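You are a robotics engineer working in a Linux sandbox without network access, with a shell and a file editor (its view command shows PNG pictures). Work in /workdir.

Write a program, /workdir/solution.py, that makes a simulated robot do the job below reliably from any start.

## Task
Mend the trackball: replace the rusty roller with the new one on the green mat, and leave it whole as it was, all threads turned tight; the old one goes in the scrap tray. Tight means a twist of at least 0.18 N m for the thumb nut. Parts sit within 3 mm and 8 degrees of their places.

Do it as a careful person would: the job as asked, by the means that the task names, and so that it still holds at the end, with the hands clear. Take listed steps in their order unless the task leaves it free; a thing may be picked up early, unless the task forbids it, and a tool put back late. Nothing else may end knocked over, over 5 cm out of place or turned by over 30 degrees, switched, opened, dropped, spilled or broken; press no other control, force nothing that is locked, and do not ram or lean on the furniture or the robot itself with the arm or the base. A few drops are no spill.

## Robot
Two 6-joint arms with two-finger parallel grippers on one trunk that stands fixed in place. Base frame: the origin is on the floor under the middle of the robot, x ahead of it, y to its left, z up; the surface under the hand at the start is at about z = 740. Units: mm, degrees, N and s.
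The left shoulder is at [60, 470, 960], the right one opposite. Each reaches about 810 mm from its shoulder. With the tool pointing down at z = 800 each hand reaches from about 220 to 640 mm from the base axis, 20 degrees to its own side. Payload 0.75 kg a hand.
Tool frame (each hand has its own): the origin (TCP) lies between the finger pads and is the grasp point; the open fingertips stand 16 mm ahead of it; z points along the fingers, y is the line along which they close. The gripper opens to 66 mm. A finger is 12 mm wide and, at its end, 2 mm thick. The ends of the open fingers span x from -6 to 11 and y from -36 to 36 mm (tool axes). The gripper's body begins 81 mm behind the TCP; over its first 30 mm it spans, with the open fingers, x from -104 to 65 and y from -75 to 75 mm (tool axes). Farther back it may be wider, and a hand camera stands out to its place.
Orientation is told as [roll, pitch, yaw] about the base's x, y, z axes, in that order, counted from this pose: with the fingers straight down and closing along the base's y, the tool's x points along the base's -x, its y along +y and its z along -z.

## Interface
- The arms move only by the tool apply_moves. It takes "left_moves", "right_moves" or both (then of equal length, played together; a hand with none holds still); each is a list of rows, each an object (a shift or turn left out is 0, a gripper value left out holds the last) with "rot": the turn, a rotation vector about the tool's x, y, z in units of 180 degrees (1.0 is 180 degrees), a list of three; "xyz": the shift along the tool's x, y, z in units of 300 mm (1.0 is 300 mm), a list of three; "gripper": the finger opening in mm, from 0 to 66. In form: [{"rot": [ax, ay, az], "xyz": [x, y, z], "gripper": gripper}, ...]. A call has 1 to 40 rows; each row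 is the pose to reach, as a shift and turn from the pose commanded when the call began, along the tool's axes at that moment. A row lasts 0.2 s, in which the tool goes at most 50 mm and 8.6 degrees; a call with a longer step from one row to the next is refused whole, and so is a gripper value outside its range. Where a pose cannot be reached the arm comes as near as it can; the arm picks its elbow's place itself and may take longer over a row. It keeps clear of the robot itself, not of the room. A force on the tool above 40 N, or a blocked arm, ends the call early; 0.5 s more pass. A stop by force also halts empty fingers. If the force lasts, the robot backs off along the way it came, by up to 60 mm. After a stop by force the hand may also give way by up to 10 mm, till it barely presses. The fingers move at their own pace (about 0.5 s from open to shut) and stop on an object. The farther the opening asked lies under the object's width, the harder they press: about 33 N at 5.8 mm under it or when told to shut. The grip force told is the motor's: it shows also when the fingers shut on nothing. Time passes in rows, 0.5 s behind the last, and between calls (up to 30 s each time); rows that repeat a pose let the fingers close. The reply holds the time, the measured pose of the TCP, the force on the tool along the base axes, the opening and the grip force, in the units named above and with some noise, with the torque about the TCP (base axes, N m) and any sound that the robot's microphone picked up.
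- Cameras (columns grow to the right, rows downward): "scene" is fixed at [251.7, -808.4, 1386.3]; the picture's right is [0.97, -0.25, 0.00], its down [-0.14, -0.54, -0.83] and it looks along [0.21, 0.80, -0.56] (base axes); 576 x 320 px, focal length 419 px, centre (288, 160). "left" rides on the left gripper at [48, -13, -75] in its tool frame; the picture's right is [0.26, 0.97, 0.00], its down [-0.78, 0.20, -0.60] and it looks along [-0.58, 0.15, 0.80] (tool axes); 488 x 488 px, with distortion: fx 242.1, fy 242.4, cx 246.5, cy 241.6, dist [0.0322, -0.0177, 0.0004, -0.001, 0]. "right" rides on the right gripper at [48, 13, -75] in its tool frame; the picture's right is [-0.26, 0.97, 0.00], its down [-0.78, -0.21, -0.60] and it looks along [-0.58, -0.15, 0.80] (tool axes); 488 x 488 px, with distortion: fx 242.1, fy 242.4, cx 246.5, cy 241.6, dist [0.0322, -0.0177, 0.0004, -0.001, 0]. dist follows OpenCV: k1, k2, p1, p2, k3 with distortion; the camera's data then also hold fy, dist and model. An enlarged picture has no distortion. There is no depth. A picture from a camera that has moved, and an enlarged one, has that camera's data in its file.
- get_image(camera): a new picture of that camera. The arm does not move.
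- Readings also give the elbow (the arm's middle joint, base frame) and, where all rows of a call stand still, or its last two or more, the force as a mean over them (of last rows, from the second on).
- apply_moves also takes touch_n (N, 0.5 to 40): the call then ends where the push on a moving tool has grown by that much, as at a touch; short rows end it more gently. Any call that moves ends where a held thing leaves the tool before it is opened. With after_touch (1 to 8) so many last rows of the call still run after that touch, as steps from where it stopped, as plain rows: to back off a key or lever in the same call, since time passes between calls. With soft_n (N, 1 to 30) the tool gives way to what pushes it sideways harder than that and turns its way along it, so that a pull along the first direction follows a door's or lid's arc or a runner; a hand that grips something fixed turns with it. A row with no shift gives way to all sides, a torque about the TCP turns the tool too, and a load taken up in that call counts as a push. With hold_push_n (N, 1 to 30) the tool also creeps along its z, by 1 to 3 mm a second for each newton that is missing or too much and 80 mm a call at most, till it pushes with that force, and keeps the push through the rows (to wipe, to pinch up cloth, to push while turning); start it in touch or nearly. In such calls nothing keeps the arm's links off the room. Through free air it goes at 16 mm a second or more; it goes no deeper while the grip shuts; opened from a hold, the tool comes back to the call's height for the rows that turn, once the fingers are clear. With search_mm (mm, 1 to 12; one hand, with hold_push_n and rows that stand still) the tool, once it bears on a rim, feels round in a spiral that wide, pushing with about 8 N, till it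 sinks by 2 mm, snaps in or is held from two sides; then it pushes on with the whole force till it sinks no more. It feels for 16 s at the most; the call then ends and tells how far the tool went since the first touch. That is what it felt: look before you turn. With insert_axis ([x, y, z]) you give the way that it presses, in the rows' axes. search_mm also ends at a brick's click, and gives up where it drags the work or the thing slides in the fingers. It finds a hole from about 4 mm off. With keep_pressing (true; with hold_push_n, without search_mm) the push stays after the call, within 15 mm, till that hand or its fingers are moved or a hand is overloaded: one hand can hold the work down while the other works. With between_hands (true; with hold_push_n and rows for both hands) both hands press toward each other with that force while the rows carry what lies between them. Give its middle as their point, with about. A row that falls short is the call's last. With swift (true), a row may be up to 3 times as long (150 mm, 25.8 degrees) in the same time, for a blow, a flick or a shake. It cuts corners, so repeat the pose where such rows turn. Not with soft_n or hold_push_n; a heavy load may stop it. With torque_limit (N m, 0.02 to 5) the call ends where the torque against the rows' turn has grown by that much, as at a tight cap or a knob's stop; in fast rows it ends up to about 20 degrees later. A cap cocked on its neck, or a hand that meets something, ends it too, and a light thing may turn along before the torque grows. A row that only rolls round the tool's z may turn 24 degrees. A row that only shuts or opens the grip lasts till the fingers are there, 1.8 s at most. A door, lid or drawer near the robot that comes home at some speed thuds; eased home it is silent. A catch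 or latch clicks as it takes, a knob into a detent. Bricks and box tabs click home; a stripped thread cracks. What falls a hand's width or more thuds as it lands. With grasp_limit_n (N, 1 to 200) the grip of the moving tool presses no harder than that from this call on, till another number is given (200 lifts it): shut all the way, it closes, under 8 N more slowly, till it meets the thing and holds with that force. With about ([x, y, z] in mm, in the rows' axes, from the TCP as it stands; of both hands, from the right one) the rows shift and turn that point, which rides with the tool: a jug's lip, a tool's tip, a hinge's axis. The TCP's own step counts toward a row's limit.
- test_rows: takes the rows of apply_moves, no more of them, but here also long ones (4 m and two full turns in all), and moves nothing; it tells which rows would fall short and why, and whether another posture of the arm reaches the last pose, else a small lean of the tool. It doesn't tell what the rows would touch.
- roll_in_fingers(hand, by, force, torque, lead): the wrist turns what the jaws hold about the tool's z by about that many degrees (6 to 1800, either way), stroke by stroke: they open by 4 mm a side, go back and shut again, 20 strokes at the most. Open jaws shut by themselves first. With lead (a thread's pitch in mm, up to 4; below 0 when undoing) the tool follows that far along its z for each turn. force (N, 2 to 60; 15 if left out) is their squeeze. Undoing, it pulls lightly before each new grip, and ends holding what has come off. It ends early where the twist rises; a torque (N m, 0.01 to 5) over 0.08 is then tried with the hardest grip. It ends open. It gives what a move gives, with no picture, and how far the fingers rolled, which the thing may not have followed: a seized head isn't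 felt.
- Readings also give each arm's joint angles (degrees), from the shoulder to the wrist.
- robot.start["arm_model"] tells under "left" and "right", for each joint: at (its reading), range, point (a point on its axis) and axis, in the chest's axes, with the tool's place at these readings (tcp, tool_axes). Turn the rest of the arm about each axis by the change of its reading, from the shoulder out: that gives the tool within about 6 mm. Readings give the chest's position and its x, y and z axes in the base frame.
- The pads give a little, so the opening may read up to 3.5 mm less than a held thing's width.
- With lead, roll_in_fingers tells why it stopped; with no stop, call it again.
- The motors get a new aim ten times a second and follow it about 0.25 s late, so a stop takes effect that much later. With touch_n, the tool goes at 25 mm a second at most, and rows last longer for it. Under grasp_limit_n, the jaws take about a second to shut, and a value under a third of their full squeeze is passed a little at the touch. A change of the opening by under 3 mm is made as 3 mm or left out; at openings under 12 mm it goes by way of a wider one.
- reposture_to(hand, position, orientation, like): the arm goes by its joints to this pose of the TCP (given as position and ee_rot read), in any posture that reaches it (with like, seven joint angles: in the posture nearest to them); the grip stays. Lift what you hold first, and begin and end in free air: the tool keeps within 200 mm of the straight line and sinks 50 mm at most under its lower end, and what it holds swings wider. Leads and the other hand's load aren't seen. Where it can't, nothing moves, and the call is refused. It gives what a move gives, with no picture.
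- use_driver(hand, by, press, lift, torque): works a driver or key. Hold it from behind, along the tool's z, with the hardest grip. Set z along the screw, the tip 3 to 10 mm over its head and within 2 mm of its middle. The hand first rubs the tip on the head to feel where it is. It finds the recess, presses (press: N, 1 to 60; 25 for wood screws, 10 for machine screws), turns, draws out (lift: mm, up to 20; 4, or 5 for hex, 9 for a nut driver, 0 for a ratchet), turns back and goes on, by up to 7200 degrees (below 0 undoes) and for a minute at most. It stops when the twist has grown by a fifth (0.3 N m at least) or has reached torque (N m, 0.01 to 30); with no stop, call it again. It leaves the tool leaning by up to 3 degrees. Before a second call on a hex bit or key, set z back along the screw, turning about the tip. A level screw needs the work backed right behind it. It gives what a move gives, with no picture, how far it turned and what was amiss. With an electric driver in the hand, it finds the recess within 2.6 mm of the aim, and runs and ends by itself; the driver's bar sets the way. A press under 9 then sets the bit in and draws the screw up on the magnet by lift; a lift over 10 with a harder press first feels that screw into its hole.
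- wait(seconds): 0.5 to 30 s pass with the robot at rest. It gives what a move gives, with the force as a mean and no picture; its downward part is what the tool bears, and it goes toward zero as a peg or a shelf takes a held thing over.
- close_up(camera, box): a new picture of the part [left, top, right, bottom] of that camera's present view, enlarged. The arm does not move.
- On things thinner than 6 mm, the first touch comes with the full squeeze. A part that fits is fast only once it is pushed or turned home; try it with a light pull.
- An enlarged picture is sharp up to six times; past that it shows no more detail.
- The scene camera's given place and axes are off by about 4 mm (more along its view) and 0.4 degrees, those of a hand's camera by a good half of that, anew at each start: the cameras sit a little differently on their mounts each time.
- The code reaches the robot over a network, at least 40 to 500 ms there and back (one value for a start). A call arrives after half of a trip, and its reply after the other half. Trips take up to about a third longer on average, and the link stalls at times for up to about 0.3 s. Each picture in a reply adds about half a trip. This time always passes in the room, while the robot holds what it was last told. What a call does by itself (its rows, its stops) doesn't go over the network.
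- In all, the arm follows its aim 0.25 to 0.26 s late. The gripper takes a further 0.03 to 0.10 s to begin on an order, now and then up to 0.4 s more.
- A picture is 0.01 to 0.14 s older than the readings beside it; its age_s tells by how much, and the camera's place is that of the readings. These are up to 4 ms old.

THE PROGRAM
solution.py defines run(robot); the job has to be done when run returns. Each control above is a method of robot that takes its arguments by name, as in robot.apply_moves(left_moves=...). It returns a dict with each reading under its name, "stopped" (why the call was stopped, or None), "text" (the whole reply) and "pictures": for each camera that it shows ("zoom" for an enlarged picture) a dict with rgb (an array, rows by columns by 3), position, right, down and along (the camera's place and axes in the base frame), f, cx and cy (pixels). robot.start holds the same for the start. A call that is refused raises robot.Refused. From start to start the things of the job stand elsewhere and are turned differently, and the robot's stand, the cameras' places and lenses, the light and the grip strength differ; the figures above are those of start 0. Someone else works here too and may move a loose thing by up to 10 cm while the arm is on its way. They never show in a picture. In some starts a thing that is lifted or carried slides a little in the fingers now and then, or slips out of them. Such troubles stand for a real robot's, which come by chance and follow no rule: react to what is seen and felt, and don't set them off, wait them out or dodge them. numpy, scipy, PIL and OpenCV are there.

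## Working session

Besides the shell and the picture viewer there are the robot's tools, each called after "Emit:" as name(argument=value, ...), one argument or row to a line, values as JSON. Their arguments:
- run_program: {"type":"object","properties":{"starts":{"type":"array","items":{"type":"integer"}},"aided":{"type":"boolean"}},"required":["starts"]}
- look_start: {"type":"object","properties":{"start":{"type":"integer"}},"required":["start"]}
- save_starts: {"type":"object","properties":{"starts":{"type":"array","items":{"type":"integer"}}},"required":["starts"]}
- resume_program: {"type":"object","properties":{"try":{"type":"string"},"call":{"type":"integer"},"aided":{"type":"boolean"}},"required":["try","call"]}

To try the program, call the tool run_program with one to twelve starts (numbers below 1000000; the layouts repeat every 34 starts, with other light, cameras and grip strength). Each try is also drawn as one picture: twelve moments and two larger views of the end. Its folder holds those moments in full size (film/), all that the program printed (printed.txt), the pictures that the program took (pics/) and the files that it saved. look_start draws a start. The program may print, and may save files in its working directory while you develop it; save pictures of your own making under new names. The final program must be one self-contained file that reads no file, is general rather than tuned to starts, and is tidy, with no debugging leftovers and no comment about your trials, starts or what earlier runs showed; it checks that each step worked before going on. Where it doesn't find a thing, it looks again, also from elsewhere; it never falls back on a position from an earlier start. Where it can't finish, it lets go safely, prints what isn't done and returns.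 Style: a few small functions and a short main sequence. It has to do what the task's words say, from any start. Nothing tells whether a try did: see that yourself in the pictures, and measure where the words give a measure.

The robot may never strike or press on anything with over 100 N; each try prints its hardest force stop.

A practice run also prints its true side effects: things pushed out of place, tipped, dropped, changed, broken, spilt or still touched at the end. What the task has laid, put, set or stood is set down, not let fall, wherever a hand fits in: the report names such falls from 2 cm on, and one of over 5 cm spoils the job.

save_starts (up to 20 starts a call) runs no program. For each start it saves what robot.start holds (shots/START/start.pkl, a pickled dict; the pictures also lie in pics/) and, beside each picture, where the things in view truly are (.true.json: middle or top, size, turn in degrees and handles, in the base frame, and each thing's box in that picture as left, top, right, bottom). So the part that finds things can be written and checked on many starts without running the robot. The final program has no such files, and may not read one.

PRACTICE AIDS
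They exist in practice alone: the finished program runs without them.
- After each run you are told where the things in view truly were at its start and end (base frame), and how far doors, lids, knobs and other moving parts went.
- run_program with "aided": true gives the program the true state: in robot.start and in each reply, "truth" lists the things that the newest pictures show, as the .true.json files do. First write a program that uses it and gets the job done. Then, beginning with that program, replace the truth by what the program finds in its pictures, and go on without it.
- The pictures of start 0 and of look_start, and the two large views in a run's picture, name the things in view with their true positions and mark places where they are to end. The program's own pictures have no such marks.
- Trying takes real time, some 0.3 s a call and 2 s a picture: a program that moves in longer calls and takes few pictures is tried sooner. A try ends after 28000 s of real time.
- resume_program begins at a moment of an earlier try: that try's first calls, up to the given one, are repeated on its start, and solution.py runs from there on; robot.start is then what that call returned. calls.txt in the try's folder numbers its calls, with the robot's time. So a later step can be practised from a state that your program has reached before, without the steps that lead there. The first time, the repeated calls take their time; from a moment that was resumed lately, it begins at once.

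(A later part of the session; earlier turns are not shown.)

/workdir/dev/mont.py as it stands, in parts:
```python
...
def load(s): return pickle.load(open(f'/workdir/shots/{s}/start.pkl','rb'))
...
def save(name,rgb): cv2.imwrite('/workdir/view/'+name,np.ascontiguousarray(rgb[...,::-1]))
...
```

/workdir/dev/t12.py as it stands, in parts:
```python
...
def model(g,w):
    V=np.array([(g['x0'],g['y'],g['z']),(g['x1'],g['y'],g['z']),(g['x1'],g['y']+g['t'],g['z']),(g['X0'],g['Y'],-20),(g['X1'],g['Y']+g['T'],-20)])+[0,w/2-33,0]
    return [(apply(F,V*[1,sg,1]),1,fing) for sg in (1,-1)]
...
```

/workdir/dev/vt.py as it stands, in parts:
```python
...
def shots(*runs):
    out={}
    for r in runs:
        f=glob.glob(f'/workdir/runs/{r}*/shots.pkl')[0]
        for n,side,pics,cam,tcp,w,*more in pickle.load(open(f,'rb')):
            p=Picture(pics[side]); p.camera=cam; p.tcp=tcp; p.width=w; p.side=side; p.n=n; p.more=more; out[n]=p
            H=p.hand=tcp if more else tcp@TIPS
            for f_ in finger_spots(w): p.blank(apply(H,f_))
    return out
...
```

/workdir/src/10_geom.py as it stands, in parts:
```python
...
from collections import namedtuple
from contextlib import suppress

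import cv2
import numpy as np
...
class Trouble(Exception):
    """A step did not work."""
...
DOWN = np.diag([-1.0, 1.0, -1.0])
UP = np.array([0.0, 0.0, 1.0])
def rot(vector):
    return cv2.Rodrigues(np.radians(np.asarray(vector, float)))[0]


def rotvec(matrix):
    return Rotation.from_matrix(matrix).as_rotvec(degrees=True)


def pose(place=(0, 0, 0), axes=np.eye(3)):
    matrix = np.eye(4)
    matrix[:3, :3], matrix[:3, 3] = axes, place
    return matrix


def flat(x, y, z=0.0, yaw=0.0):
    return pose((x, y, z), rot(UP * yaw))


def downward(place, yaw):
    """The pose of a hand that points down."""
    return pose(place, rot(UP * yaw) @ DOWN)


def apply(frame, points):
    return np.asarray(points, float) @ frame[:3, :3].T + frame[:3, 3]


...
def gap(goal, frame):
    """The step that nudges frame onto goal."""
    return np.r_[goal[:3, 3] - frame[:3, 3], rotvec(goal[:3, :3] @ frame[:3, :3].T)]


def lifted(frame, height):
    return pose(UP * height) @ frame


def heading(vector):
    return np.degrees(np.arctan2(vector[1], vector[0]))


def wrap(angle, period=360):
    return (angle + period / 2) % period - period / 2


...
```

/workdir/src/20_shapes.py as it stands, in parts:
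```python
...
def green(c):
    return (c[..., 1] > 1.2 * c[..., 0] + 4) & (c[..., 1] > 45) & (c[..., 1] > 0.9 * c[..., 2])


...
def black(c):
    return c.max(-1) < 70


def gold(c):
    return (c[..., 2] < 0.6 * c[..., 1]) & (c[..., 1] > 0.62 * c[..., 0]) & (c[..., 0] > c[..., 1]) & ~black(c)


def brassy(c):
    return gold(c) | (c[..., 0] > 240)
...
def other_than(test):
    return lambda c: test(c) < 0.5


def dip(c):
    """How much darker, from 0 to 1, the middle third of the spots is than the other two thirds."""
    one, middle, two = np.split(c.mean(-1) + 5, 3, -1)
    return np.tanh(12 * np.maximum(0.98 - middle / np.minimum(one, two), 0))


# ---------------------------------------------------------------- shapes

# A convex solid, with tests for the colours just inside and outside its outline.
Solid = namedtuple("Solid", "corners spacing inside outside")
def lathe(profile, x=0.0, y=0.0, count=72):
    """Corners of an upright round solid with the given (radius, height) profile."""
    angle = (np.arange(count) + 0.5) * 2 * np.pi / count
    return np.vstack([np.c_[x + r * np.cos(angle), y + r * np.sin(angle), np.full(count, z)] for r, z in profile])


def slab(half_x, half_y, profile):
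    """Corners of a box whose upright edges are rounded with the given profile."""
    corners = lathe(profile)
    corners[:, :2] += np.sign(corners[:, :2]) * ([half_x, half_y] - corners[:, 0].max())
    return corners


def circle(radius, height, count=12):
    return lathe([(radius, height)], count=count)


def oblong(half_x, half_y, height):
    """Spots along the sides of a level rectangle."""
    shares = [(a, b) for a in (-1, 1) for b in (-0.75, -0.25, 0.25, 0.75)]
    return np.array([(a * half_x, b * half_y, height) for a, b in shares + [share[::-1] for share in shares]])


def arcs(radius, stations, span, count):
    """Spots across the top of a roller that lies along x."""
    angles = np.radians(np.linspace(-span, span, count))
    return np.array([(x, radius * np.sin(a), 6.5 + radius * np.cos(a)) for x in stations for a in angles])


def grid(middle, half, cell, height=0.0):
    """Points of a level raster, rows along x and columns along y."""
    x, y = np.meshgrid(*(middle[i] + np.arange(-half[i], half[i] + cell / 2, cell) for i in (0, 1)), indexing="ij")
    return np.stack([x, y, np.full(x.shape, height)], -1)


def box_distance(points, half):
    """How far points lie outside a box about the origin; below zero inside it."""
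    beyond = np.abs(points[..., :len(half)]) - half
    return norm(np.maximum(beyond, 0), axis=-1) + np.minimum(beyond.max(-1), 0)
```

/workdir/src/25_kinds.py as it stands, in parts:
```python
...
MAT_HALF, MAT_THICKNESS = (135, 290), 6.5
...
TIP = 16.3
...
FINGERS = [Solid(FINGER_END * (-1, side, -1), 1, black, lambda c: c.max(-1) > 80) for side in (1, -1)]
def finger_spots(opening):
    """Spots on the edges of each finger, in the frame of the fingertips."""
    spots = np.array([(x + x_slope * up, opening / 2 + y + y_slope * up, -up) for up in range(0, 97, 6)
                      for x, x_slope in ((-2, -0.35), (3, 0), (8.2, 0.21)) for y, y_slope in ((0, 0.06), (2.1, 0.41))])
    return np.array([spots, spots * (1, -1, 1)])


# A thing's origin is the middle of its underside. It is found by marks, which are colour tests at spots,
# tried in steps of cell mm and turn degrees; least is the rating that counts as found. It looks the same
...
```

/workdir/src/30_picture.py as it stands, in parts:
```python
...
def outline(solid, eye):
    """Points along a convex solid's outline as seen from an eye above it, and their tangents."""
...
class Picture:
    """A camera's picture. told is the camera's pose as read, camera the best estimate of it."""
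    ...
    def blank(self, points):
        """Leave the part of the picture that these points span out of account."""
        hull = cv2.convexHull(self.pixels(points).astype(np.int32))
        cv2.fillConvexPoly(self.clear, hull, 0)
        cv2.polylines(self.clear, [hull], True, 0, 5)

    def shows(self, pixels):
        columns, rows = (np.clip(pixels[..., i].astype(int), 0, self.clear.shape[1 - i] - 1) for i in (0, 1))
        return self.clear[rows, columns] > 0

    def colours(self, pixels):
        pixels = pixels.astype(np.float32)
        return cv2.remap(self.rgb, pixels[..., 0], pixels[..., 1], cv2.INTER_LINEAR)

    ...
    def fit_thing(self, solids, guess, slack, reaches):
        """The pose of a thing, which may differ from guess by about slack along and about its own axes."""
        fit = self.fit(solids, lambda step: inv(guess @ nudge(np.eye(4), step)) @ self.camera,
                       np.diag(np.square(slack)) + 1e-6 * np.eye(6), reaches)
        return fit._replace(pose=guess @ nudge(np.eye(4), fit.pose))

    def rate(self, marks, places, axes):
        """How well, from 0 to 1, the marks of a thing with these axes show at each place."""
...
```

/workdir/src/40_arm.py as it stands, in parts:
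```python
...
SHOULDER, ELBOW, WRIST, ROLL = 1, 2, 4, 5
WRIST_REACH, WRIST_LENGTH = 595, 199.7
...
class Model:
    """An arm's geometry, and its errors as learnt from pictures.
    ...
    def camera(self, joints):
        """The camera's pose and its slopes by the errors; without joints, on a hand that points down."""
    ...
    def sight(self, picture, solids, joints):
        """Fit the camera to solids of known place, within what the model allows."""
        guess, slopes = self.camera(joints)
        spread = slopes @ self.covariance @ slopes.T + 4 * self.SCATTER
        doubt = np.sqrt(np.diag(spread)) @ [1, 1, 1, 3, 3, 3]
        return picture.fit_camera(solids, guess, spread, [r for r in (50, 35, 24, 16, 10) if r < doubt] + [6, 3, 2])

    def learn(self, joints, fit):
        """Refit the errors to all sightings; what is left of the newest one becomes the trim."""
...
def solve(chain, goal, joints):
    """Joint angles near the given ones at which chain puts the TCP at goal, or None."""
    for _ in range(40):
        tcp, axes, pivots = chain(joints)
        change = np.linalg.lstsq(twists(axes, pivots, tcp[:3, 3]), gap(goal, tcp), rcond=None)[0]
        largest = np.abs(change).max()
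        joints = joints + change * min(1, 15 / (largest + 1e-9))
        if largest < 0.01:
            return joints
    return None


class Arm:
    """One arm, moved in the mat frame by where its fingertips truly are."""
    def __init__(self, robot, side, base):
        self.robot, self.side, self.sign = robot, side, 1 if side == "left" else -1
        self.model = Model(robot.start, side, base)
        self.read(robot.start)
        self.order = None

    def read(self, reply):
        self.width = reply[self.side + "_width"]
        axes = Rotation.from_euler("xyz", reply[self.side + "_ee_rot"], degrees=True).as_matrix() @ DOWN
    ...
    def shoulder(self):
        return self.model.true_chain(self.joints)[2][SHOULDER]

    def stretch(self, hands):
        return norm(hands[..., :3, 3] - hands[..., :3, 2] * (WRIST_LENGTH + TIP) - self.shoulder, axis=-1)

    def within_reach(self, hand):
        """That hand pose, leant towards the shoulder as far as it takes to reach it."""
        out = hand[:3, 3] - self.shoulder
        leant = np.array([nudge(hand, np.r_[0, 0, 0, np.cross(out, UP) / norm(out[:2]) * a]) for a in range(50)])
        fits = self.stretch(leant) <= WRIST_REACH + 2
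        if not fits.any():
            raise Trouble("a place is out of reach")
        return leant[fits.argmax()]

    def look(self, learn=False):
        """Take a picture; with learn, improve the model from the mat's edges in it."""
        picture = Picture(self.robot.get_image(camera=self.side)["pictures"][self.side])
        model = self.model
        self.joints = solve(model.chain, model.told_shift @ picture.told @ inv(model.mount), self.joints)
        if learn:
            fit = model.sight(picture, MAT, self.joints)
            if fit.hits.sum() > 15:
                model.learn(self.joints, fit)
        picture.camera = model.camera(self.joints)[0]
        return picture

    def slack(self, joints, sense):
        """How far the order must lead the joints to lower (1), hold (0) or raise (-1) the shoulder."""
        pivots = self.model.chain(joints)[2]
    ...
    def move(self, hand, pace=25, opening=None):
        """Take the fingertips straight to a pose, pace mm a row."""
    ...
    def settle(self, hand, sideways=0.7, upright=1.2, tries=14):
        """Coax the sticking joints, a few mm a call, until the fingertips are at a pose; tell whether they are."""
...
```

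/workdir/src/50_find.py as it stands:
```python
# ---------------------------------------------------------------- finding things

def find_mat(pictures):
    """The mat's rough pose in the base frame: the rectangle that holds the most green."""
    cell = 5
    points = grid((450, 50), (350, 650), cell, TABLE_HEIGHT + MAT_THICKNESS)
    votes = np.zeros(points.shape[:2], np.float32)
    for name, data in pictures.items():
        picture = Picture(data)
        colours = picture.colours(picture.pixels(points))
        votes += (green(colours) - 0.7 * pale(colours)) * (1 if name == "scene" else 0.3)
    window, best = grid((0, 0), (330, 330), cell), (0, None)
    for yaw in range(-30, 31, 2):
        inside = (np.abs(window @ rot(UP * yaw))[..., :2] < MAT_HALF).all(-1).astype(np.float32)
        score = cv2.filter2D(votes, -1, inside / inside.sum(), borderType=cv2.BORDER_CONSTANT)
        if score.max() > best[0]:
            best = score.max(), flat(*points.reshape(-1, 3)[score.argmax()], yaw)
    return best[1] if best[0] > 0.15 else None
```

View /workdir/view/a.png

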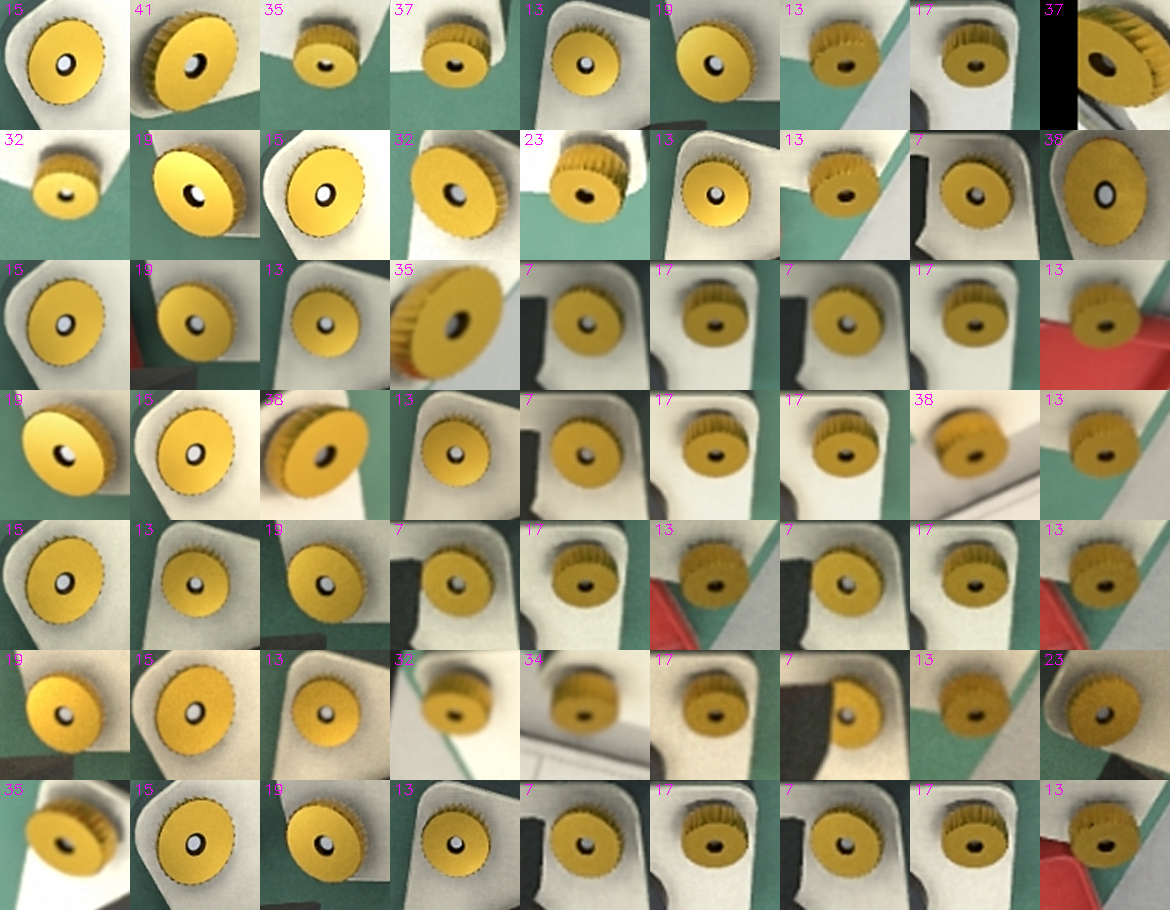

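```bash
cd /workdir && python3 - <<'E'
p='src/20_shapes.py'; s=open(p).read()
a=s.index('def gold'); b=s.index('def red')
s=s[:a]+'''def gold(c):
    return (c[..., 2] < 0.68 * c[..., 1]) & (c[..., 1] > 0.6 * c[..., 0]) & (c[..., 0] >= c[..., 1]) & ~black(c)


'''+s[b:]
s=s.replace('''

# ---------------------------------------------------------------- shapes''','''

def gap_in_gold(c):
    return dip(np.abs(c[..., :1] - c[..., 2:]))


# ---------------------------------------------------------------- shapes''')
open(p,'w').write(s)
p='src/10_geom.py'; s=open(p).read()
s=s.replace('''def heading''','''def turned(frame, step):
    """A pose turned all the way round its own z, step by step."""
    return np.array([frame @ flat(0, 0, 0, yaw) for yaw in range(0, 360, step)])


def apart(one, other):
    return norm(one[:2, 3] - other[:2, 3])


def heading''')
open(p,'w').write(s)
p='src/25_kinds.py'; s=open(p).read()
s=s[:s.index("# A thing's origin")]+'''PALM = np.array([(x, y, -97) for x in (-104, -20, 65) for y in (-75, 0, 75)])
LEAFLET_FOOT, LEAFLET_SLOPE = 205, 0.7
RIM, PLATE, THREAD = 47, 3.5, 6
STUDS = [(-48, 48), (48, -48)]
SLOT = flat(26.3, 0, 15.7, 90)

# A thing's origin is the middle of its underside. It is found by its marks, which are colour tests at spots,
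# tried in steps of cell mm and turn degrees; least is the rating that counts as found. It looks the same
# after a turn by period. The edges of its solids give its exact pose.
Looks = namedtuple("Looks", "marks cell turn period least solids")
# The fingers aim at a height on its axis, with their tips at one of the lows. They may be turned round it
# in steps of turn, and lean by up to sway towards either finger.
Grip = namedtuple("Grip", "height lows opening width turn sway")
# Blocks are rounded boxes (middle, half size, rounding) for the hand to avoid. A deck (half size, height)
# is a face that other things may lie on.
Kind = namedtuple("Kind", "looks radius blocks grip deck", defaults=(None, None))

CASE = Kind(
    Looks([(dark, oblong(60, 60, RIM)), (dark, oblong(52, 52, 5)), (other_than(dark), oblong(70, 70, RIM))],
          3, 5, 90, 0.5,
          [Solid(slab(65, 65, [(12, 2), (12, RIM)]), 3, dark, other_than(dark)),
           Solid(slab(9.75, 9.75, [(0.1, 11.8)]), 1.5, green, dark)]),
    87,
    [((63.5 * x, 63.5 * y, 23.5), (65 - 63.5 * abs(x), 65 - 63.5 * abs(y), 23.5), 0)
     for x, y in ((1, 0), (-1, 0), (0, 1), (0, -1))]
    + [((*stud, 0), (0, 0, top - radius), radius) for stud in STUDS for radius, top in ((6, RIM), (3, 61.5))],
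    deck=((62, 62), 8))
COVER = Kind(
    Looks([(dark, circle(24.5, 12.5, 4)), (dip, lathe([(42, PLATE), (24.5, 12.5), (48, PLATE)], count=12)),
           (pale, oblong(60, 60, PLATE)), (other_than(pale), oblong(71, 71, PLATE))], 3, 5, 90, 0.35,
          [Solid(slab(65, 65, [(12, 1.4), (12, 2.7), (11.2, PLATE)]), 3, pale, lambda c: green(c) | (c.max(-1) < 110)),
           Solid(lathe([(28.6, PLATE), (28.6, 11.7)]), 2, dark, pale)]),
    87, [((0, 0, PLATE / 2), (65, 65, PLATE / 2), 0), ((0, 0, 0), (17, 17, 0), 12.5)],
    Grip(8, [5], 66, 56, 15, 0), ((65, 65), PLATE))
NUT = Kind(
    Looks([(gold, circle(9, 14, 8)), (gap_in_gold, lathe([(6, 14), (1.5, 14), (-6, 14)], count=6)),
           (other_than(gold), circle(21, 9))], 1.5, 360, 360, 0.5,
          [Solid(lathe([(12.2, 14)]), 1, gold, anything), Solid(lathe([(3.2, 14)]), 0.5, anything, gold)]),
    13, [((0, 0, 7), (6, 6, 1), 6)], Grip(9, [3.5], 38, 24.3, 10, 0))
BALL = Kind(
    Looks([(gold, circle(20, 25.4)), (other_than(gold), circle(33, 25.4))], 3, 360, 360, 0.55,
          [Solid(lathe([(25.4 * np.sin(a), 25.4 + 25.4 * np.cos(a)) for a in np.linspace(0.1, 3, 24)], count=48),
                 2, gold, other_than(gold))]),
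    25.4, [((0, 0, 25.4), (0, 0, 0), 25.4)], Grip(25.4, [18], 66, 49.5, 15, 0))
RING = Kind(
    Looks([(dark, circle(16.5, 9)), (green, circle(3, 4.5, 4)), (green, circle(28, 4.5))], 1.5, 360, 360, 0.65,
          [Solid(lathe([(18.9, 0), (18.9, 9)]), 2, dark, green)]),
    19, [((0, 0, 0), (10, 10, 0), 9)])
TRAY = Kind(
    Looks([(red, circle(30, 12, 8)), (red, oblong(50, 37, 22)), (other_than(red), oblong(63, 50, 22))],
          3, 6, 180, 0.6, []),
    68,
    [((53.5 * x, 41 * y, 11), (55 - 53.5 * abs(x), 42.5 - 41 * abs(y), 11), 0)
     for x, y in ((1, 0), (-1, 0), (0, 1), (0, -1))],
    deck=((52, 39.5), 4.5))
BANDS = [(dip, arcs(6.3, (x - 2.6, x, x + 2.6), *spread)) for spread in ((20, 2), (70, 9)) for x in (-13.8, 13.8)]
BAND_ENDS = [(other_than(dip), arcs(14, (x - 2.6, x, x + 2.6), 70, 2)) for x in (-13.8, 13.8)]
STEEL_ROLLER = Kind(
    Looks(BANDS + [(grey, arcs(3, (x,), 40, 2)) for x in (0, -9, 9)] + BAND_ENDS, 1, 10, 180, 0.2, []),
    20, [((0, 0, 6.5), (14, 0, 0), 6.5)], Grip(6.5, [2, 4], 24, 11, 180, 20))
RUSTY_ROLLER = STEEL_ROLLER._replace(
    looks=Looks([(brown, arcs(3, (x,), 40, 2)) for x in (0, -9, 9)] + BANDS[2:], 1, 10, 180, 0.2, []))


'''
open(p,'w').write(s)

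p='src/40_arm.py'; s=open(p).read()
s=s.replace('''        self.order = None

    def read''','''        self.order = None
        self.rest = downward(apply(base, (330, self.sign * 400, 1000)), 0)

    def read''')
s=s.replace('''    def stretch(self, hands):
        return norm(hands[..., :3, 3] - hands[..., :3, 2] * (WRIST_LENGTH + TIP) - self.shoulder, axis=-1)
''','''    def posture(self, hands):
        """For each hand pose, the wrist's distance from the shoulder and about how far it is rolled."""
        out = hands[:, :3, 3] - hands[:, :3, 2] * (WRIST_LENGTH + TIP) - self.shoulder
        return norm(out, axis=1), wrap(heading(-hands[:, :3, 0].T) - heading(out.T))
''')
s=s.replace("self.stretch(leant) <=","self.posture(leant)[0] <=")
s=s.replace('''        if learn:
''','''        picture.camera = model.camera(self.joints)[0]
        for finger in finger_spots(self.width):
            picture.blank(apply(self.hand, finger))
        if learn:
''')
s=s.replace('''    """Joint angles near the given ones at which chain puts the TCP at goal, or None."""''','''    """Joint angles near the given ones at which chain puts the TCP at goal."""''')
s=s.replace('''            return joints
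    return None''','''            return joints
    raise Trouble("a place is out of reach")''')
open(p,'w').write(s)

p='src/50_find.py'; s=open(p).read()
s+='''class Thing:
    """Something on the bench, and where it was last seen."""

    def __init__(self, name, kind, at=None):
        self.name, self.kind, self.pose = name, kind, at

    def distances(self, points):
        """How far the points are from each of the thing's blocks."""
        local = apply(inv(self.pose), points)
        return np.array([box_distance(local - middle, half) - rounding for middle, half, rounding in self.kind.blocks])

    def top(self):
        return self.pose[2, 3] + max(middle[2] + half[2] + rounding for middle, half, rounding in self.kind.blocks)

    def match(self, picture, places):
        looks, yaw = self.kind.looks, 0 if self.pose is None else heading(self.pose[:, 0])
        turns = [rot(UP * (yaw + wrap(turn, looks.period))) for turn in range(0, looks.period, looks.turn)]
        return picture.match(looks.marks, places, turns)

    def measure(self, picture, guesses, slack=(5, 5, 0.4, 0.1, 0.1, 4)):
        """Take the exact pose from a picture, if it shows the thing near one of the guesses."""
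        looks = self.kind.looks
        if looks.solids:
            reaches = [reach for reach in (24, 14, 8) if reach < self.kind.radius / 3] + [4, 2]
            fits = [picture.fit_thing(looks.solids, guess, slack, reaches[first:])
                    for guess in guesses for first in {0, len(reaches) - 2}]
            fit = max(fits, key=lambda fit: fit.hits.sum())
            shown = sum(picture.shown(solid, fit.pose) for solid in looks.solids)
            found, at = fit.hits.sum() > 10 + 0.3 * shown, fit.pose
        else:
            guess = guesses[0]
            places = apply(guess, grid((0, 0), (4 * looks.cell,) * 2, looks.cell / 4).reshape(-1, 3))
            turns = [guess[:3, :3] @ rot(UP * turn) for turn in range(-12, 13, 2)]
            rating, at = picture.match(looks.marks, places, turns)
            found = rating > looks.least
        if found:
            self.pose = at
        return found

    def grasps(self):
        """The poses that a hand may have on the thing, in the thing's frame."""
        grip, tips = self.kind.grip, finger_spots(self.kind.grip.opening)[:, :6]
        hands = []
        for pitch, sway, low in product(range(-30, 31, 3), range(-grip.sway, grip.sway + 1, 4), grip.lows):
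            axes = rot((sway, 0, 0)) @ rot((0, pitch, 0)) @ DOWN
            depth = (low - grip.height - (tips @ axes[2]).min()) / axes[2, 2]
            if depth > 1:
                hands.append(pose(UP * grip.height + axes[:, 2] * depth, axes))
        return (turned(np.eye(4), grip.turn)[:, None] @ np.array(hands)).reshape(-1, 4, 4)


'''
open(p,'w').write(s)
p='src/30_picture.py'; s=open(p).read()
s=s.replace('''    def colours''','''    def shown(self, solid, at):
        """How many points of the outline of a solid at a pose are in view."""
        points = outline(solid, (inv(at) @ self.camera)[:3, 3])[0]
        return self.shows(self.pixels(apply(at, points))).sum()

    def colours''')
open(p,'w').write(s)
p='src/10_geom.py'; s=open(p).read()
s=s.replace("from contextlib import suppress\n","from contextlib import suppress\nfrom itertools import product\n")
open(p,'w').write(s)
E
cat > src/60_bench.py <<'E'
# ---------------------------------------------------------------- the bench

# Hand places (x, y, z, yaw) from which the left arm surveys the bench; the right arm's are their mirror images.
VIEWS = [(-60, 110, 200, -15), (-20, 200, 110, 50), (-40, 180, 90, 110), (0, 60, 130, -90),
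         (-60, 40, 110, -140), (-130, 40, 130, -15), (90, 0, 130, -15), (-130, 200, 130, -15)]
BENCH_HALF = (205, 330)
SAFE_HEIGHT = 90


class Bench:
    """The two arms, the things round them, and how to get about and find them."""

    def __init__(self, robot):
        mat = find_mat(robot.start["pictures"])
        if mat is None:
            raise Trouble("the green mat is not in view")
        self.arms = [Arm(robot, side, inv(mat)) for side in ("left", "right")]
        for arm in self.arms:
            arm.model.learn(None, arm.model.sight(Picture(robot.start["pictures"][arm.side]), FINGERS, None))
            arm.look(learn=True)
        self.arm, self.things, self.held, self.grasp = self.arms[0], [], None, None
        self.cells = grid((0, 0), np.add(MAT_HALF, 4), 4)
        self.vacant = np.zeros(self.cells.shape[:2], bool)

    def add(self, name, kind, at=None):
        self.things.append(Thing(name, kind, at))
        return self.things[-1]

    def others(self, thing):
        return [other for other in self.things if other not in (thing, self.held) and other.pose is not None]

    def use(self, arm):
        """Make an arm the working one, with the other out of its way."""
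        for self.arm in self.arms:
            if self.arm is not arm and apart(self.arm.hand, self.arm.rest) > 50:
                self.travel(self.arm.rest)
        self.arm = arm

    def travel_height(self, start, goal):
        """How high the fingertips must be on a way; a load is carried no higher than it has to be."""
        if not self.held:
            return SAFE_HEIGHT
        way = np.linspace(start[:3, 3], goal[:3, 3], 40) * (1, 1, 0)
        tops = [other.top() for other in self.others(None)
                if other.distances(way + UP * other.pose[2, 3]).min() < self.held.kind.radius + 25]
        return max(tops + [22]) + 12 + self.grasp[2, 3]

    def travel(self, hand, opening=None):
        start = self.arm.hand
        if apart(start, hand) > 6 or norm(gap(hand, start)[3:]) > 6:
            for end in (start, hand):
                rise = self.travel_height(start, hand) - end[2, 3]
                if rise > 3:
                    self.arm.move(lifted(end, rise))
        self.arm.move(hand, opening=opening)

    def survey(self):
        """Look the bench over with both arms, which calibrates them and shows where the mat is bare."""
        pictures = []
        for arm in self.arms:
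            self.use(arm)
            for x, y, z, yaw in VIEWS:
                y = max(y, arm.sign * arm.shoulder[1] - np.sqrt(610 ** 2 - (x - arm.shoulder[0]) ** 2))
                self.travel(downward((x, arm.sign * y, z), arm.sign * yaw), 66)
                pictures.append(arm.look(learn=True))
                pixels = pictures[-1].pixels(self.cells)
                self.vacant |= green(pictures[-1].colours(pixels)) & pictures[-1].shows(pixels)
        return pictures

    def resting(self, thing, places):
        """The places, raised or lowered onto whatever would bear the thing there."""
        places = places.reshape(-1, 3).copy()
        places[:, 2] = np.where(box_distance(places, MAT_HALF) < 0, 0, -MAT_THICKNESS)
        for other in self.others(thing):
            if other.kind.deck and other.kind.radius > thing.kind.radius:
                over = box_distance(apply(inv(other.pose), places), other.kind.deck[0]) < 0
                places[over, 2] = np.maximum(places[over, 2], other.pose[2, 3] + other.kind.deck[1])
        return places

    def match(self, picture, thing, places):
        """Match a thing at those of the places that no twin of it takes up."""
        for other in self.others(thing):
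            if other.kind is thing.kind:
                places = places[norm(places[:, :2] - other.pose[:2, 3], axis=1) > 14]
        return thing.match(picture, places) if len(places) else (0, None)

    def see(self, picture, thing):
        """Update a thing's pose from a picture; tell whether it is still about where it was."""
        places = grid(thing.pose[:, 3], (24, 24), thing.kind.looks.cell, thing.pose[2, 3]).reshape(-1, 3)
        rating, guess = self.match(picture, thing, places)
        return thing.measure(picture, [guess] * int(rating > thing.kind.looks.least) + [thing.pose])

    def view(self, at, turn=0):
        """A picture of a place from above, by the arm that gets there more easily."""
        self.use(min(self.arms, key=lambda arm: max(apart(at, pose(arm.shoulder)), 620) + (arm is not self.arm)))
        yaw = heading(at[:3, 3] - self.arm.shoulder) + turn
        self.travel(downward((min(at[0, 3], 130), at[1, 3], at[2, 3] / 2 + 100), yaw), 66)
        return self.arm.look(learn=True)

    def inspect(self, thing):
        return any(self.see(self.view(thing.pose, turn), thing) for turn in (0, 70))

    def search(self, thing, pictures, level=None):
        """Look closely at the likeliest places that the pictures show for a thing, until it is found."""
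        places = self.resting(thing, grid((0, 0), BENCH_HALF, thing.kind.looks.cell))
        if level is not None:
            places[:, 2] = level
        finds, tried = [], []
        for picture in pictures:
            rays = places - picture.camera[:3, 3]
            near = places[norm(rays[:, :2], axis=1) < -1.3 * rays[:, 2]]
            finds.append(self.match(picture, thing, near[picture.shows(picture.pixels(near))]))
        for rating, guess in sorted(finds, key=lambda find: -find[0]):
            if rating > thing.kind.looks.least and all(apart(guess, other) > 10 for other in tried):
                tried.append(guess)
                known, thing.pose = thing.pose, guess
                if self.inspect(thing):
                    return True
                thing.pose = known
        return False

    def find(self, thing, pictures=(), level=None):
        """Find a thing: where it was, else in the given pictures, else by looking all over the bench."""
        if (thing.pose is not None and self.inspect(thing)) or self.search(thing, pictures, level):
            return
        last = np.eye(4) if thing.pose is None else thing.pose
        spots = [flat(*spot) for spot in grid((0, 0), (130, 240), 120).reshape(-1, 3)]
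        for turn, spot in product((0, 80), [last] + sorted(spots, key=lambda spot: apart(spot, last))):
            if self.search(thing, [self.view(spot, turn)], level):
                return
        raise Trouble(f"the {thing.name} is nowhere to be seen")

    def bare_spot(self, thing):
        """A spot on the mat with room for a thing, in easy reach; with an empty hand, a look makes sure of it."""
        for _ in range(6):
            room = 4 * cv2.distanceTransform(self.vacant.astype(np.uint8), cv2.DIST_L2, 5)
            for other in self.others(thing):
                beside = other.distances(self.cells + UP * other.pose[2, 3]).min(0)
                room = np.minimum(room, beside - 0.4 * other.top())
            stretch = np.array([norm((self.cells - arm.shoulder)[..., :2], axis=-1) for arm in self.arms])
            stretch = stretch[0] if thing.kind is COVER else stretch.max(0)
            merit = (np.minimum(room - thing.kind.radius, 25) - 0.1 * np.maximum(stretch - 580, 0)
                     - 0.03 * norm(self.cells - thing.pose[:3, 3], axis=-1))
            spot = pose(self.cells.reshape(-1, 3)[merit.argmax()])
            if self.held:
                return spot
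            picture = self.view(spot)
            pixels = picture.pixels(self.cells)
            taken = picture.shows(pixels) & ~green(picture.colours(pixels))
            taken &= norm(self.cells - spot[:3, 3], axis=-1) < max(thing.kind.radius, 28)
            if taken.sum() < 5:
                return spot
            self.vacant &= ~taken
        raise Trouble(f"there is no room for the {thing.name}")

    def effort(self, arm, hands, thing):
        """How awkward each of these hand poses on a thing is: by lean, by roll and by nearness to other things."""
        stretch, roll = arm.posture(lifted(hands, 25))
        cost = (np.degrees(np.arccos(np.clip(-hands[:, 2, 2], -1, 1))) / 7) ** 2 + (roll / 80) ** 2
        able = (stretch < WRIST_REACH) & (np.abs(roll) < 155)
        cost[~able] = np.inf
        spots = np.vstack([*finger_spots(thing.kind.grip.opening), PALM])
        spots = spots @ hands[able, :3, :3].transpose(0, 2, 1) + hands[able, None, :3, 3]
        gaps = [LEAFLET_FOOT + LEAFLET_SLOPE * spots[..., 2] - spots[..., 0] - 5,
                np.maximum(box_distance(spots, MAT_HALF), spots[..., 2]) + 3]
        for other in self.others(thing):
            if apart(other.pose, hands[0]) < other.kind.radius + 90:
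                gaps += list(other.distances(spots))
        cost[able] += 0.5 * (np.maximum(7 - np.min(gaps, 2), 0) ** 2).sum(0)
        return cost


E
cat > src/70_handle.py <<'E'
# ---------------------------------------------------------------- picking up and setting down

# Where a thing belongs: at one of the poses, in the frame of base. It must be lined up before it comes
# within entry mm of its final height, and counts as there within tolerance mm.
Seat = namedtuple("Seat", "base poses entry tolerance")
Plan = namedtuple("Plan", "cost arm grasp seat")


def parking(bench, thing):
    return Seat(Thing("bare spot", None, bench.bare_spot(thing)), turned(np.eye(4), 15), 0, 24)


def plan(bench, thing, seat):
    """The easiest arm, grasp and final pose for taking a thing to a seat, and what a new grip midway would save."""
    grasps = bench.grasp[None] if bench.held else thing.grasps()
    shallow = 0.7 * (grasps[:, 2, 3] - grasps[:, 2, 3].min())
    plans, parts = [], []
    for arm in [bench.arm] if bench.held else bench.arms:
        taking = shallow if bench.held else shallow + bench.effort(arm, thing.pose @ grasps, thing)
        leaving = np.array([bench.effort(arm, seat.base.pose @ at @ grasps, thing) for at in seat.poses])
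        at, grasp = np.unravel_index((taking + leaving).argmin(), leaving.shape)
        plans.append(Plan(taking[grasp] + leaving[at, grasp], arm, grasps[grasp], seat.poses[at]))
        parts.append((taking.min(), leaving.min()))
    best = min(plans, key=lambda plan: plan.cost + (plan.arm is not bench.arm))
    if np.isinf(np.min(parts, 0)).any():
        raise Trouble(f"the {thing.name} or its place is out of reach")
    return best, best.cost - np.min(parts, 0).sum()


def surround(bench, thing, grasp):
    """Put the open fingers round a thing, after a last look at it from just above."""
    arm, expected = bench.arm, thing.pose
    bench.travel(lifted(expected @ grasp, 22 + thing.top() - (expected @ grasp)[2, 3]), thing.kind.grip.opening)
    if not bench.see(arm.look(), thing) or apart(thing.pose, expected) > 8:
        raise Trouble(f"the {thing.name} is not where it was")
    hand = thing.pose @ grasp
    above = lifted(hand, thing.top() - hand[2, 3] + 4)
    arm.move(above)
    arm.settle(above, 1.5, 4)
    if not arm.settle(hand) and norm(gap(hand, arm.hand)[:3]) > 3:
        raise Trouble(f"the fingers do not get round the {thing.name}")


def take(bench, thing):
    """Shut the fingers on a thing and lift it straight out of its place."""
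    arm = bench.arm
    arm.grip(0)
    if abs(arm.width - thing.kind.grip.width) > 3.5:
        raise Trouble(f"the fingers did not close on the {thing.name}")
    bench.held, bench.grasp = thing, inv(thing.pose) @ arm.hand
    arm.settle(lifted(arm.hand, 19), 2, 4)


def check_hold(bench, picture):
    """Measure how the held thing sits in the fingers."""
    thing, hand = bench.held, bench.arm.hand
    thing.pose = hand @ inv(bench.grasp)
    if thing.measure(picture, [thing.pose], (3, 3, 0.7, 1, 1, 3)):
        bench.grasp = inv(thing.pose) @ hand


def set_down(bench, seat, at):
    """Carry the held thing to a seat and lower it into place."""
    arm, thing, base = bench.arm, bench.held, seat.base
    hand = base.pose @ at @ bench.grasp
    heights = [seat.entry + 10]
    if base.kind:
        heights.insert(0, bench.travel_height(hand, hand) - hand[2, 3])
    for height in heights:
        bench.travel(lifted(hand, height))
        picture = arm.look()
        check_hold(bench, picture)
        if base.kind and base.kind is not RING and thing.kind is not COVER and not bench.see(picture, base):
            raise Trouble(f"the {base.name} is not where it was")
        hand = base.pose @ at @ bench.grasp
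    if seat.entry:
        arm.settle(lifted(hand, seat.entry + 3), 0.4, 1.5)
    arm.settle(hand, min(0.4 * seat.tolerance, 2))
    if arm.hand[2, 3] - hand[2, 3] > max(2.5, 0.3 * seat.tolerance):
        raise Trouble(f"the {thing.name} does not go down into its place")


def let_go(bench):
    """Open the fingers and draw them straight up."""
    arm, thing = bench.arm, bench.held
    thing.pose, bench.held = arm.hand @ inv(bench.grasp), None
    arm.grip(thing.kind.grip.opening)
    withdraw(arm)


def withdraw(arm):
    arm.settle(lifted(arm.hand, 16), 2, 4)
    arm.move(lifted(arm.hand, 25))


def seated(bench, thing, seat, at):
    """Look whether a thing has ended up in its seat."""
    picture = bench.arm.look()
    if seat.base.kind:
        bench.see(picture, seat.base)
    thing.pose = seat.base.pose @ at
    return bench.see(picture, thing) and apart(thing.pose, seat.base.pose @ at) < seat.tolerance


def carry(bench, thing, seat, regrip=True):
    """One attempt at moving a thing to a seat, by way of the mat if another arm or grip suits the seat better."""
    best, saving = plan(bench, thing, seat)
    if regrip and saving > 12:
        carry(bench, thing, parking(bench, thing), False)
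        best, saving = plan(bench, thing, seat)
    if np.isinf(best.cost):
        raise Trouble(f"no arm can take the {thing.name} to its place")
    bench.use(best.arm)
    surround(bench, thing, best.grasp)
    take(bench, thing)
    set_down(bench, seat, best.seat)
    let_go(bench)
    if not seated(bench, thing, seat, best.seat):
        raise Trouble(f"the {thing.name} is not in its place")


def bring(bench, thing, seat=None):
    if seat:
        bench.find(seat.base)
    bench.find(thing)
    carry(bench, thing, seat or parking(bench, thing), regrip=bool(seat))


E
cat > src/80_nuts.py <<'E'
# ---------------------------------------------------------------- thumb nuts

def stud_seat(cover, stud):
    """Where a loose nut rests on its stud, at the start of the thread."""
    return Seat(cover, turned(flat(*stud, PLATE + THREAD), 10), 5, 2)


def spin(arm, turns):
    """Turn the nut between the open fingers by so many turns, anticlockwise if positive, following it up or down."""
    start = arm.hand
    lean = np.degrees(np.arccos(min(1, -start[2, 2])))
    half = np.sign(turns) * min(np.clip(120 - 4 * lean, 60, 110), 165 - abs(arm.joints[ROLL]))
    count = int(np.ceil(turns * 180 / half))
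    half = turns * 180 / count
    for stroke in range(1, count + 1):
        arm.roll((-half, 21.5), (2 * half, 36), (-half, None))
        arm.settle(lifted(start, np.clip(turns * stroke / count, -THREAD, THREAD)), 0.9, 1.5)


def unscrew(bench, nut, seat):
    bench.find(nut)
    park = parking(bench, nut)
    best = plan(bench, nut, park)[0]
    bench.use(best.arm)
    surround(bench, nut, best.grasp)
    best.arm.roll((-20, 0), (50, 36), (-30, None))
    spin(best.arm, THREAD + 1.5)
    nut.pose = lifted(nut.pose, THREAD)
    best.arm.look()
    take(bench, nut)
    set_down(bench, park, best.seat)
    let_go(bench)
    if not seated(bench, nut, park, best.seat):
        raise Trouble(f"the {nut.name} is not in its place")


E
cat > src/90_main.py <<'E'
# ---------------------------------------------------------------- the job

def find_trackball(bench, pictures):
    """The cover, turned so that the nuts are on its studs, and with it the case, the ball and the nuts."""
    cover = bench.add("cover", COVER)
    bench.find(cover, pictures, RIM)

    def nuts_seen(at):
        places = apply(at, [(*stud, PLATE) for stud in STUDS])
        return sum(picture.rate(NUT.looks.marks, places, np.eye(3)).sum() for picture in pictures)

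    cover.pose = max(turned(cover.pose, 90)[:2], key=nuts_seen)
    case = bench.add("case", CASE, lifted(cover.pose, -RIM))
    ball = bench.add("ball", BALL, lifted(case.pose, 13.8))
    return case, cover, ball, [bench.add("thumb nut", NUT, cover.pose @ flat(*stud, PLATE)) for stud in STUDS]


def find_rusty_slot(bench, case):
    """The pose of the rusty roller in the open case's frame."""
    slots = turned(np.eye(4), 60) @ SLOT
    for turn in (0, 70, -70):
        picture = bench.view(case.pose, turn)
        bench.see(picture, case)
        ratings = [picture.rate(RUSTY_ROLLER.looks.marks[:3], at[None, :3, 3], at[:3, :3])[0] for at in case.pose @ slots]
        if max(ratings) > 0.4:
            return slots[np.argmax(ratings)]
    raise Trouble("no roller looks rusty")


E
cat > dev/devtools.py <<'E'


import pickle, os, sys, copy, time as _time, traceback
np.set_printoptions(precision=1, suppress=True, linewidth=200)
KINDS={k:v for k,v in list(globals().items()) if isinstance(v,Kind)}
def _freeze(b):
    return dict(arms=[({**a.model.__dict__,'sightings':list(a.model.sightings)},{x:y for x,y in a.__dict__.items() if x not in('robot','model','reply')}) for a in b.arms],
        arm=b.arms.index(b.arm),things=[{**t.__dict__,'kind':[k for k,v in KINDS.items() if v is t.kind][0]} for t in b.things],
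        held=b.things.index(b.held) if b.held else None,rest={k:v for k,v in b.__dict__.items() if k not in('arms','arm','things','held')})
class Spy:
    def __init__(s, robot):
        s.r=robot; s.start=robot.start; s.Refused=robot.Refused; s.log=[]; s.n=0; s.bench=None; s.snaps={}; s.memo={}
    def snap(s):
        if s.bench: s.snaps[s.n]=(_freeze(s.bench),copy.deepcopy(s.memo))
    def __getattr__(s, name):
        def call(**kw):
            s.snap()
            r=getattr(s.r,name)(**kw); s.n+=1; s.log.append((name,kw,r))
            odd=[l for l in r.get('text','').split('\n') if name!='get_image' and not l.startswith(('left','right','chest','time'))]
            if odd: note('   !',s.n,odd)
            return r
        return call
    def dump(s):
        s.snap(); pickle.dump((s.start,[(n,k,{**r,'pictures':0}) for n,k,r in s.log]),open('log.pkl','wb')); pickle.dump(s.snaps,open('snaps.pkl','wb'))
    def truth(s,*words):
        for name,kw,r in s.log[::-1]:
            if r.get('truth'):
                t=r['truth']; t=t if isinstance(t,list) else [e for v in t.values() if isinstance(v,list) for e in v]
                return [(e['name'],e['centre'],e['yaw'],e['tilt']) for e in t if 'tilt' in e and any(w in e['name'] for w in words)]
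    def resume(s,run,call):
        snaps=pickle.load(open(f'/workdir/runs/{run}/snaps.pkl','rb')); z,s.memo=snaps[call]; s.n=call
        s.snaps={k:v for k,v in snaps.items() if k<call}
        b=Bench.__new__(Bench); b.__dict__.update(z['rest']); b.arms=[]; b.things=[]
        for m,d in z['arms']:
            a=Arm.__new__(Arm); a.__dict__.update(d); a.robot=s; a.model=Model.__new__(Model); a.model.__dict__.update(m); b.arms.append(a)
            if a.side+'_position' in s.start: a.read(s.start)
        for d in z['things']:
            t=Thing(d['name'],KINDS[d['kind']]); t.__dict__.update({**d,'kind':t.kind}); b.things.append(t)
        b.arm=b.arms[z['arm']]; b.held=None if z['held'] is None else b.things[z['held']]; s.bench=b
        return b
_bench_init=Bench.__init__
def _spy_init(b,robot): _bench_init(b,robot); robot.bench=b
Bench.__init__=_spy_init
_arm_look=Arm.look
SHOTS=[]; PATH=[]; SPY=[None]
def _spy_look(a,*r,**k):
    t=a.hand; p=_arm_look(a,*r,**k); d=a.robot.log[-1][2]['pictures'][a.side]
    SHOTS.append((a.robot.n,a.side,{a.side:{**d,'rgb':None}},p.camera,a.hand,a.width,a.joints.copy(),a.robot.truth(''))); cv2.imwrite(f'look_{a.robot.n:04d}.png',p.rgb[...,::-1].astype(np.uint8))
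    for n,c,*_ in SHOTS[-1][-1] or []:
        if n=='green mat': a.robot.memo['o']=np.r_[c[:2],746.5]
    j=gap(a.hand,t)[:3]
    if norm(j)>1.2: note('   jump',a.robot.n,j)
    return p
Arm.look=_spy_look
_arm_read=Arm.read
def _spy_read(a,r):
    a.reply=r; _arm_read(a,r); PATH.append((a.robot.n,a.side,a.hand,a.joints,a.width,a.twist,r[a.side+'_wrist_force']))
Arm.read=_spy_read
NOTES=open('notes.txt','w',buffering=1)
def note(*a): print(*a,file=NOTES)
def ps(T): return np.r_[T[:3,3],rotvec(T[:3,:3])]
def eul(T): return np.r_[T[:3,3],Rotation.from_matrix(T[:3,:3]).as_euler('zyx',degrees=True)[::-1]]
_measure=Thing.measure
def _spy_measure(t,picture,*a,**k):
    ok=_measure(t,picture,*a,**k); s=SPY[0]; tr=''
    T=[(np.array(c)-s.memo.get('o',0),y,ti) for n,c,y,ti in s.truth(t.name.split()[-1].replace('ball','yellow ball')) or []]
    if T: tr=min(T,key=lambda e:norm(e[0]-t.pose[:3,3])); tr='true %s %s %s'%tr
    note('  see',s.n,t.name,eul(t.pose) if ok else 'NOT FOUND',tr); return ok
Thing.measure=_spy_measure
_settle=Arm.settle
def _spy_settle(a,hand,*r,**k):
    n=a.robot.n; ok=_settle(a,hand,*r,**k)
    if a.robot.n-n>7 or not ok: note('  settle',n,'+%d'%(a.robot.n-n),r,ok,gap(a.hand,hand))
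    return ok
Arm.settle=_spy_settle
def _wrap(name):
    f=globals()[name]
    def g(*a,**k):
        note(name,SPY[0].n,*[x.name for x in a if isinstance(x,Thing)],SPY[0].bench.arm.side[0])
        try: r=f(*a,**k)
        except Trouble as e:
            if not hasattr(e,'told'): e.told=1; note('TROUBLE',SPY[0].n,e)
            raise
        if name=='plan': note('  ->',r[0].arm.side,'cost %.1f save %.1f'%(r[0].cost,r[1]),eul(r[0].grasp@pose(axes=DOWN)))
        if name=='take': note('  width',a[0].arm.width,'grasp',eul(a[0].grasp@pose(axes=DOWN)))
        return r
    globals()[name]=g
for _n in 'plan surround take set_down let_go seated bring unscrew screw_on spin tighten recover'.split():
    if _n in globals(): _wrap(_n)
def state(a,tag=''):
    r=a.reply; T=a.hand
    note(tag,'#',a.robot.n,'tip',eul(T@pose(axes=DOWN)),'w',a.width,'g',r[a.side+'_grasp_force'],'F',r[a.side+'_wrist_force'],'tw %.2f'%a.twist)
_run=globals().get('run')
def run(robot):
    spy=SPY[0]=Spy(robot); t0=_time.process_time()
    try: (globals().get('experiment') or _run)(spy)
    except Exception as e: traceback.print_exc(file=NOTES); print('EXC',repr(e)[:100])
    note('END',spy.n,'cpu %d'%(_time.process_time()-t0),'looks',len(SHOTS))
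    spy.dump(); pickle.dump(SHOTS,open('shots.pkl','wb')); pickle.dump(PATH,open('path.pkl','wb'))
E
cat > dev/e9.py <<'E'
def experiment(robot):
    bench=Bench(robot); pictures=bench.survey()
    case,cover,ball,nuts=find_trackball(bench,pictures)
    ring,tray,new=bench.add('ring',RING),bench.add('tray',TRAY),bench.add('new roller',STEEL_ROLLER)
    for t in (tray,new,ring): bench.find(t,pictures)
    for nut,stud in zip(nuts,STUDS): unscrew(bench,nut,stud_seat(cover,stud))
    bring(bench,cover)
    bring(bench,ball,Seat(ring,turned(flat(0,0,4.2),15),0,4))
    slot=robot.memo['slot']=find_rusty_slot(bench,case)
    rusty=bench.add('rusty roller',RUSTY_ROLLER,case.pose@slot)
    bring(bench,rusty,Seat(tray,turned(flat(0,0,5),30),0,30))
    bring(bench,new,Seat(case,turned(slot,180),8,2))
    bring(bench,ball,Seat(case,turned(flat(0,0,13.8),15),0,3))
    bring(bench,cover,Seat(case,[flat(0,0,RIM)],14.5,2))
    bring(bench,nuts[1],stud_seat(cover,STUDS[1]))
    bring(bench,nuts[0],stud_seat(cover,STUDS[0]))
E
python3 - <<'E'
p='/workdir/dev/vt.py'; s=open(p).read()
s=s.replace("            p=Picture(pics[side]);","            if pics[side]['rgb'] is None: pics[side]['rgb']=cv2.imread(f.replace('shots.pkl','look_%04d.png'%n))[...,::-1]\n            p=Picture(pics[side]);")
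open(p,'w').write(s)
E
dev/build.sh dev/devtools.py dev/e9.py; cd /tmp && python3 -c "
import sys; sys.path.insert(0,'/workdir'); import solution as s
for k in (s.NUT,s.COVER,s.BALL,s.STEEL_ROLLER): print(s.Thing('a',k).grasps().shape)"; df -h /workdir | tail -1
```

```text
(756, 4, 4)
(360, 4, 4)
(504, 4, 4)
(250, 4, 4)
/dev/vda        252G  2.7G   79G   4% /
```

Emit:
run_program(
  starts=[9],
  aided=true,
)

```text
start 9: the program ran to its end; ended at 741 s after 358 calls; force stops 0; side effects: none; picture: runs/019_start9/film.png
truly, at the start (base frame, mm): roller middle [332.0, 104.0, 753.0], turned 31.0 degrees; yellow ball middle [445.0, 130.0, 786.0], turned -90.0 degrees; trackball cover middle [445.0, 130.0, 799.0], turned -90.0 degrees; thumb nut middle [397.0, 178.0, 804.0], turned -90.0 degrees; thumb nut middle [493.0, 82.0, 804.0], turned -90.0 degrees; scrap tray top [485.0, -44.0, 751.0], turned 122.0 degrees; scrap tray middle [485.0, -44.0, 758.0], turned 122.0 degrees; trackball case middle [445.0, 130.0, 777.0], turned -90.0 degrees; green mat middle [415.0, 130.0, 751.0], turned -90.0 degrees; yellow cloth middle [403.0, -297.0, 759.0], its own corners [[445.0, -399.0, 741.0], [428.0, -291.0, 741.0], [294.0, -209.0, 742.0], [481.0, -293.0, 742.0]], 25% lying open; gamepad leaflet middle [719.0, 240.0, 873.0], turned -90.0 degrees; trackball leaflet middle [719.0, -195.0, 873.0], turned -90.0 degrees; pink arcade button middle [505.0, 510.0, 756.0], turned 90.0 degrees
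truly, at the end (base frame, mm): roller middle [472.0, 130.0, 769.0], turned -90.0 degrees; yellow ball middle [500.0, 270.0, 776.0], turned -76.0 degrees; trackball cover middle [382.0, 321.0, 753.0], turned -75.0 degrees; thumb nut middle [334.0, -2.0, 754.0], turned 136.0 degrees; rusty roller middle [325.0, -104.0, 753.0], turned -64.0 degrees; scrap tray top [485.0, -44.0, 751.0], turned 122.0 degrees; scrap tray middle [485.0, -44.0, 758.0], turned 122.0 degrees; yellow cloth middle [403.0, -297.0, 759.0], its own corners [[445.0, -399.0, 741.0], [428.0, -291.0, 741.0], [294.0, -209.0, 742.0], [481.0, -293.0, 742.0]], 25% lying open; green mat middle [415.0, 130.0, 751.0], turned -90.0 degrees; trackball case middle [445.0, 130.0, 777.0], turned -90.0 degrees; pink arcade button middle [505.0, 510.0, 756.0], turned 90.0 degrees; orange arcade button middle [505.0, 578.0, 756.0], turned 90.0 degrees; teal arcade button middle [577.0, 510.0, 756.0], turned 90.0 degrees; trackball leaflet middle [719.0, -195.0, 873.0], turned -90.0 degrees; white arcade button middle [577.0, 578.0, 756.0], turned 90.0 degrees; yellow arcade button middle [649.0, 510.0, 756.0], turned 90.0 degrees
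EXC Trouble('the fingers do not get round the rusty roller')
```

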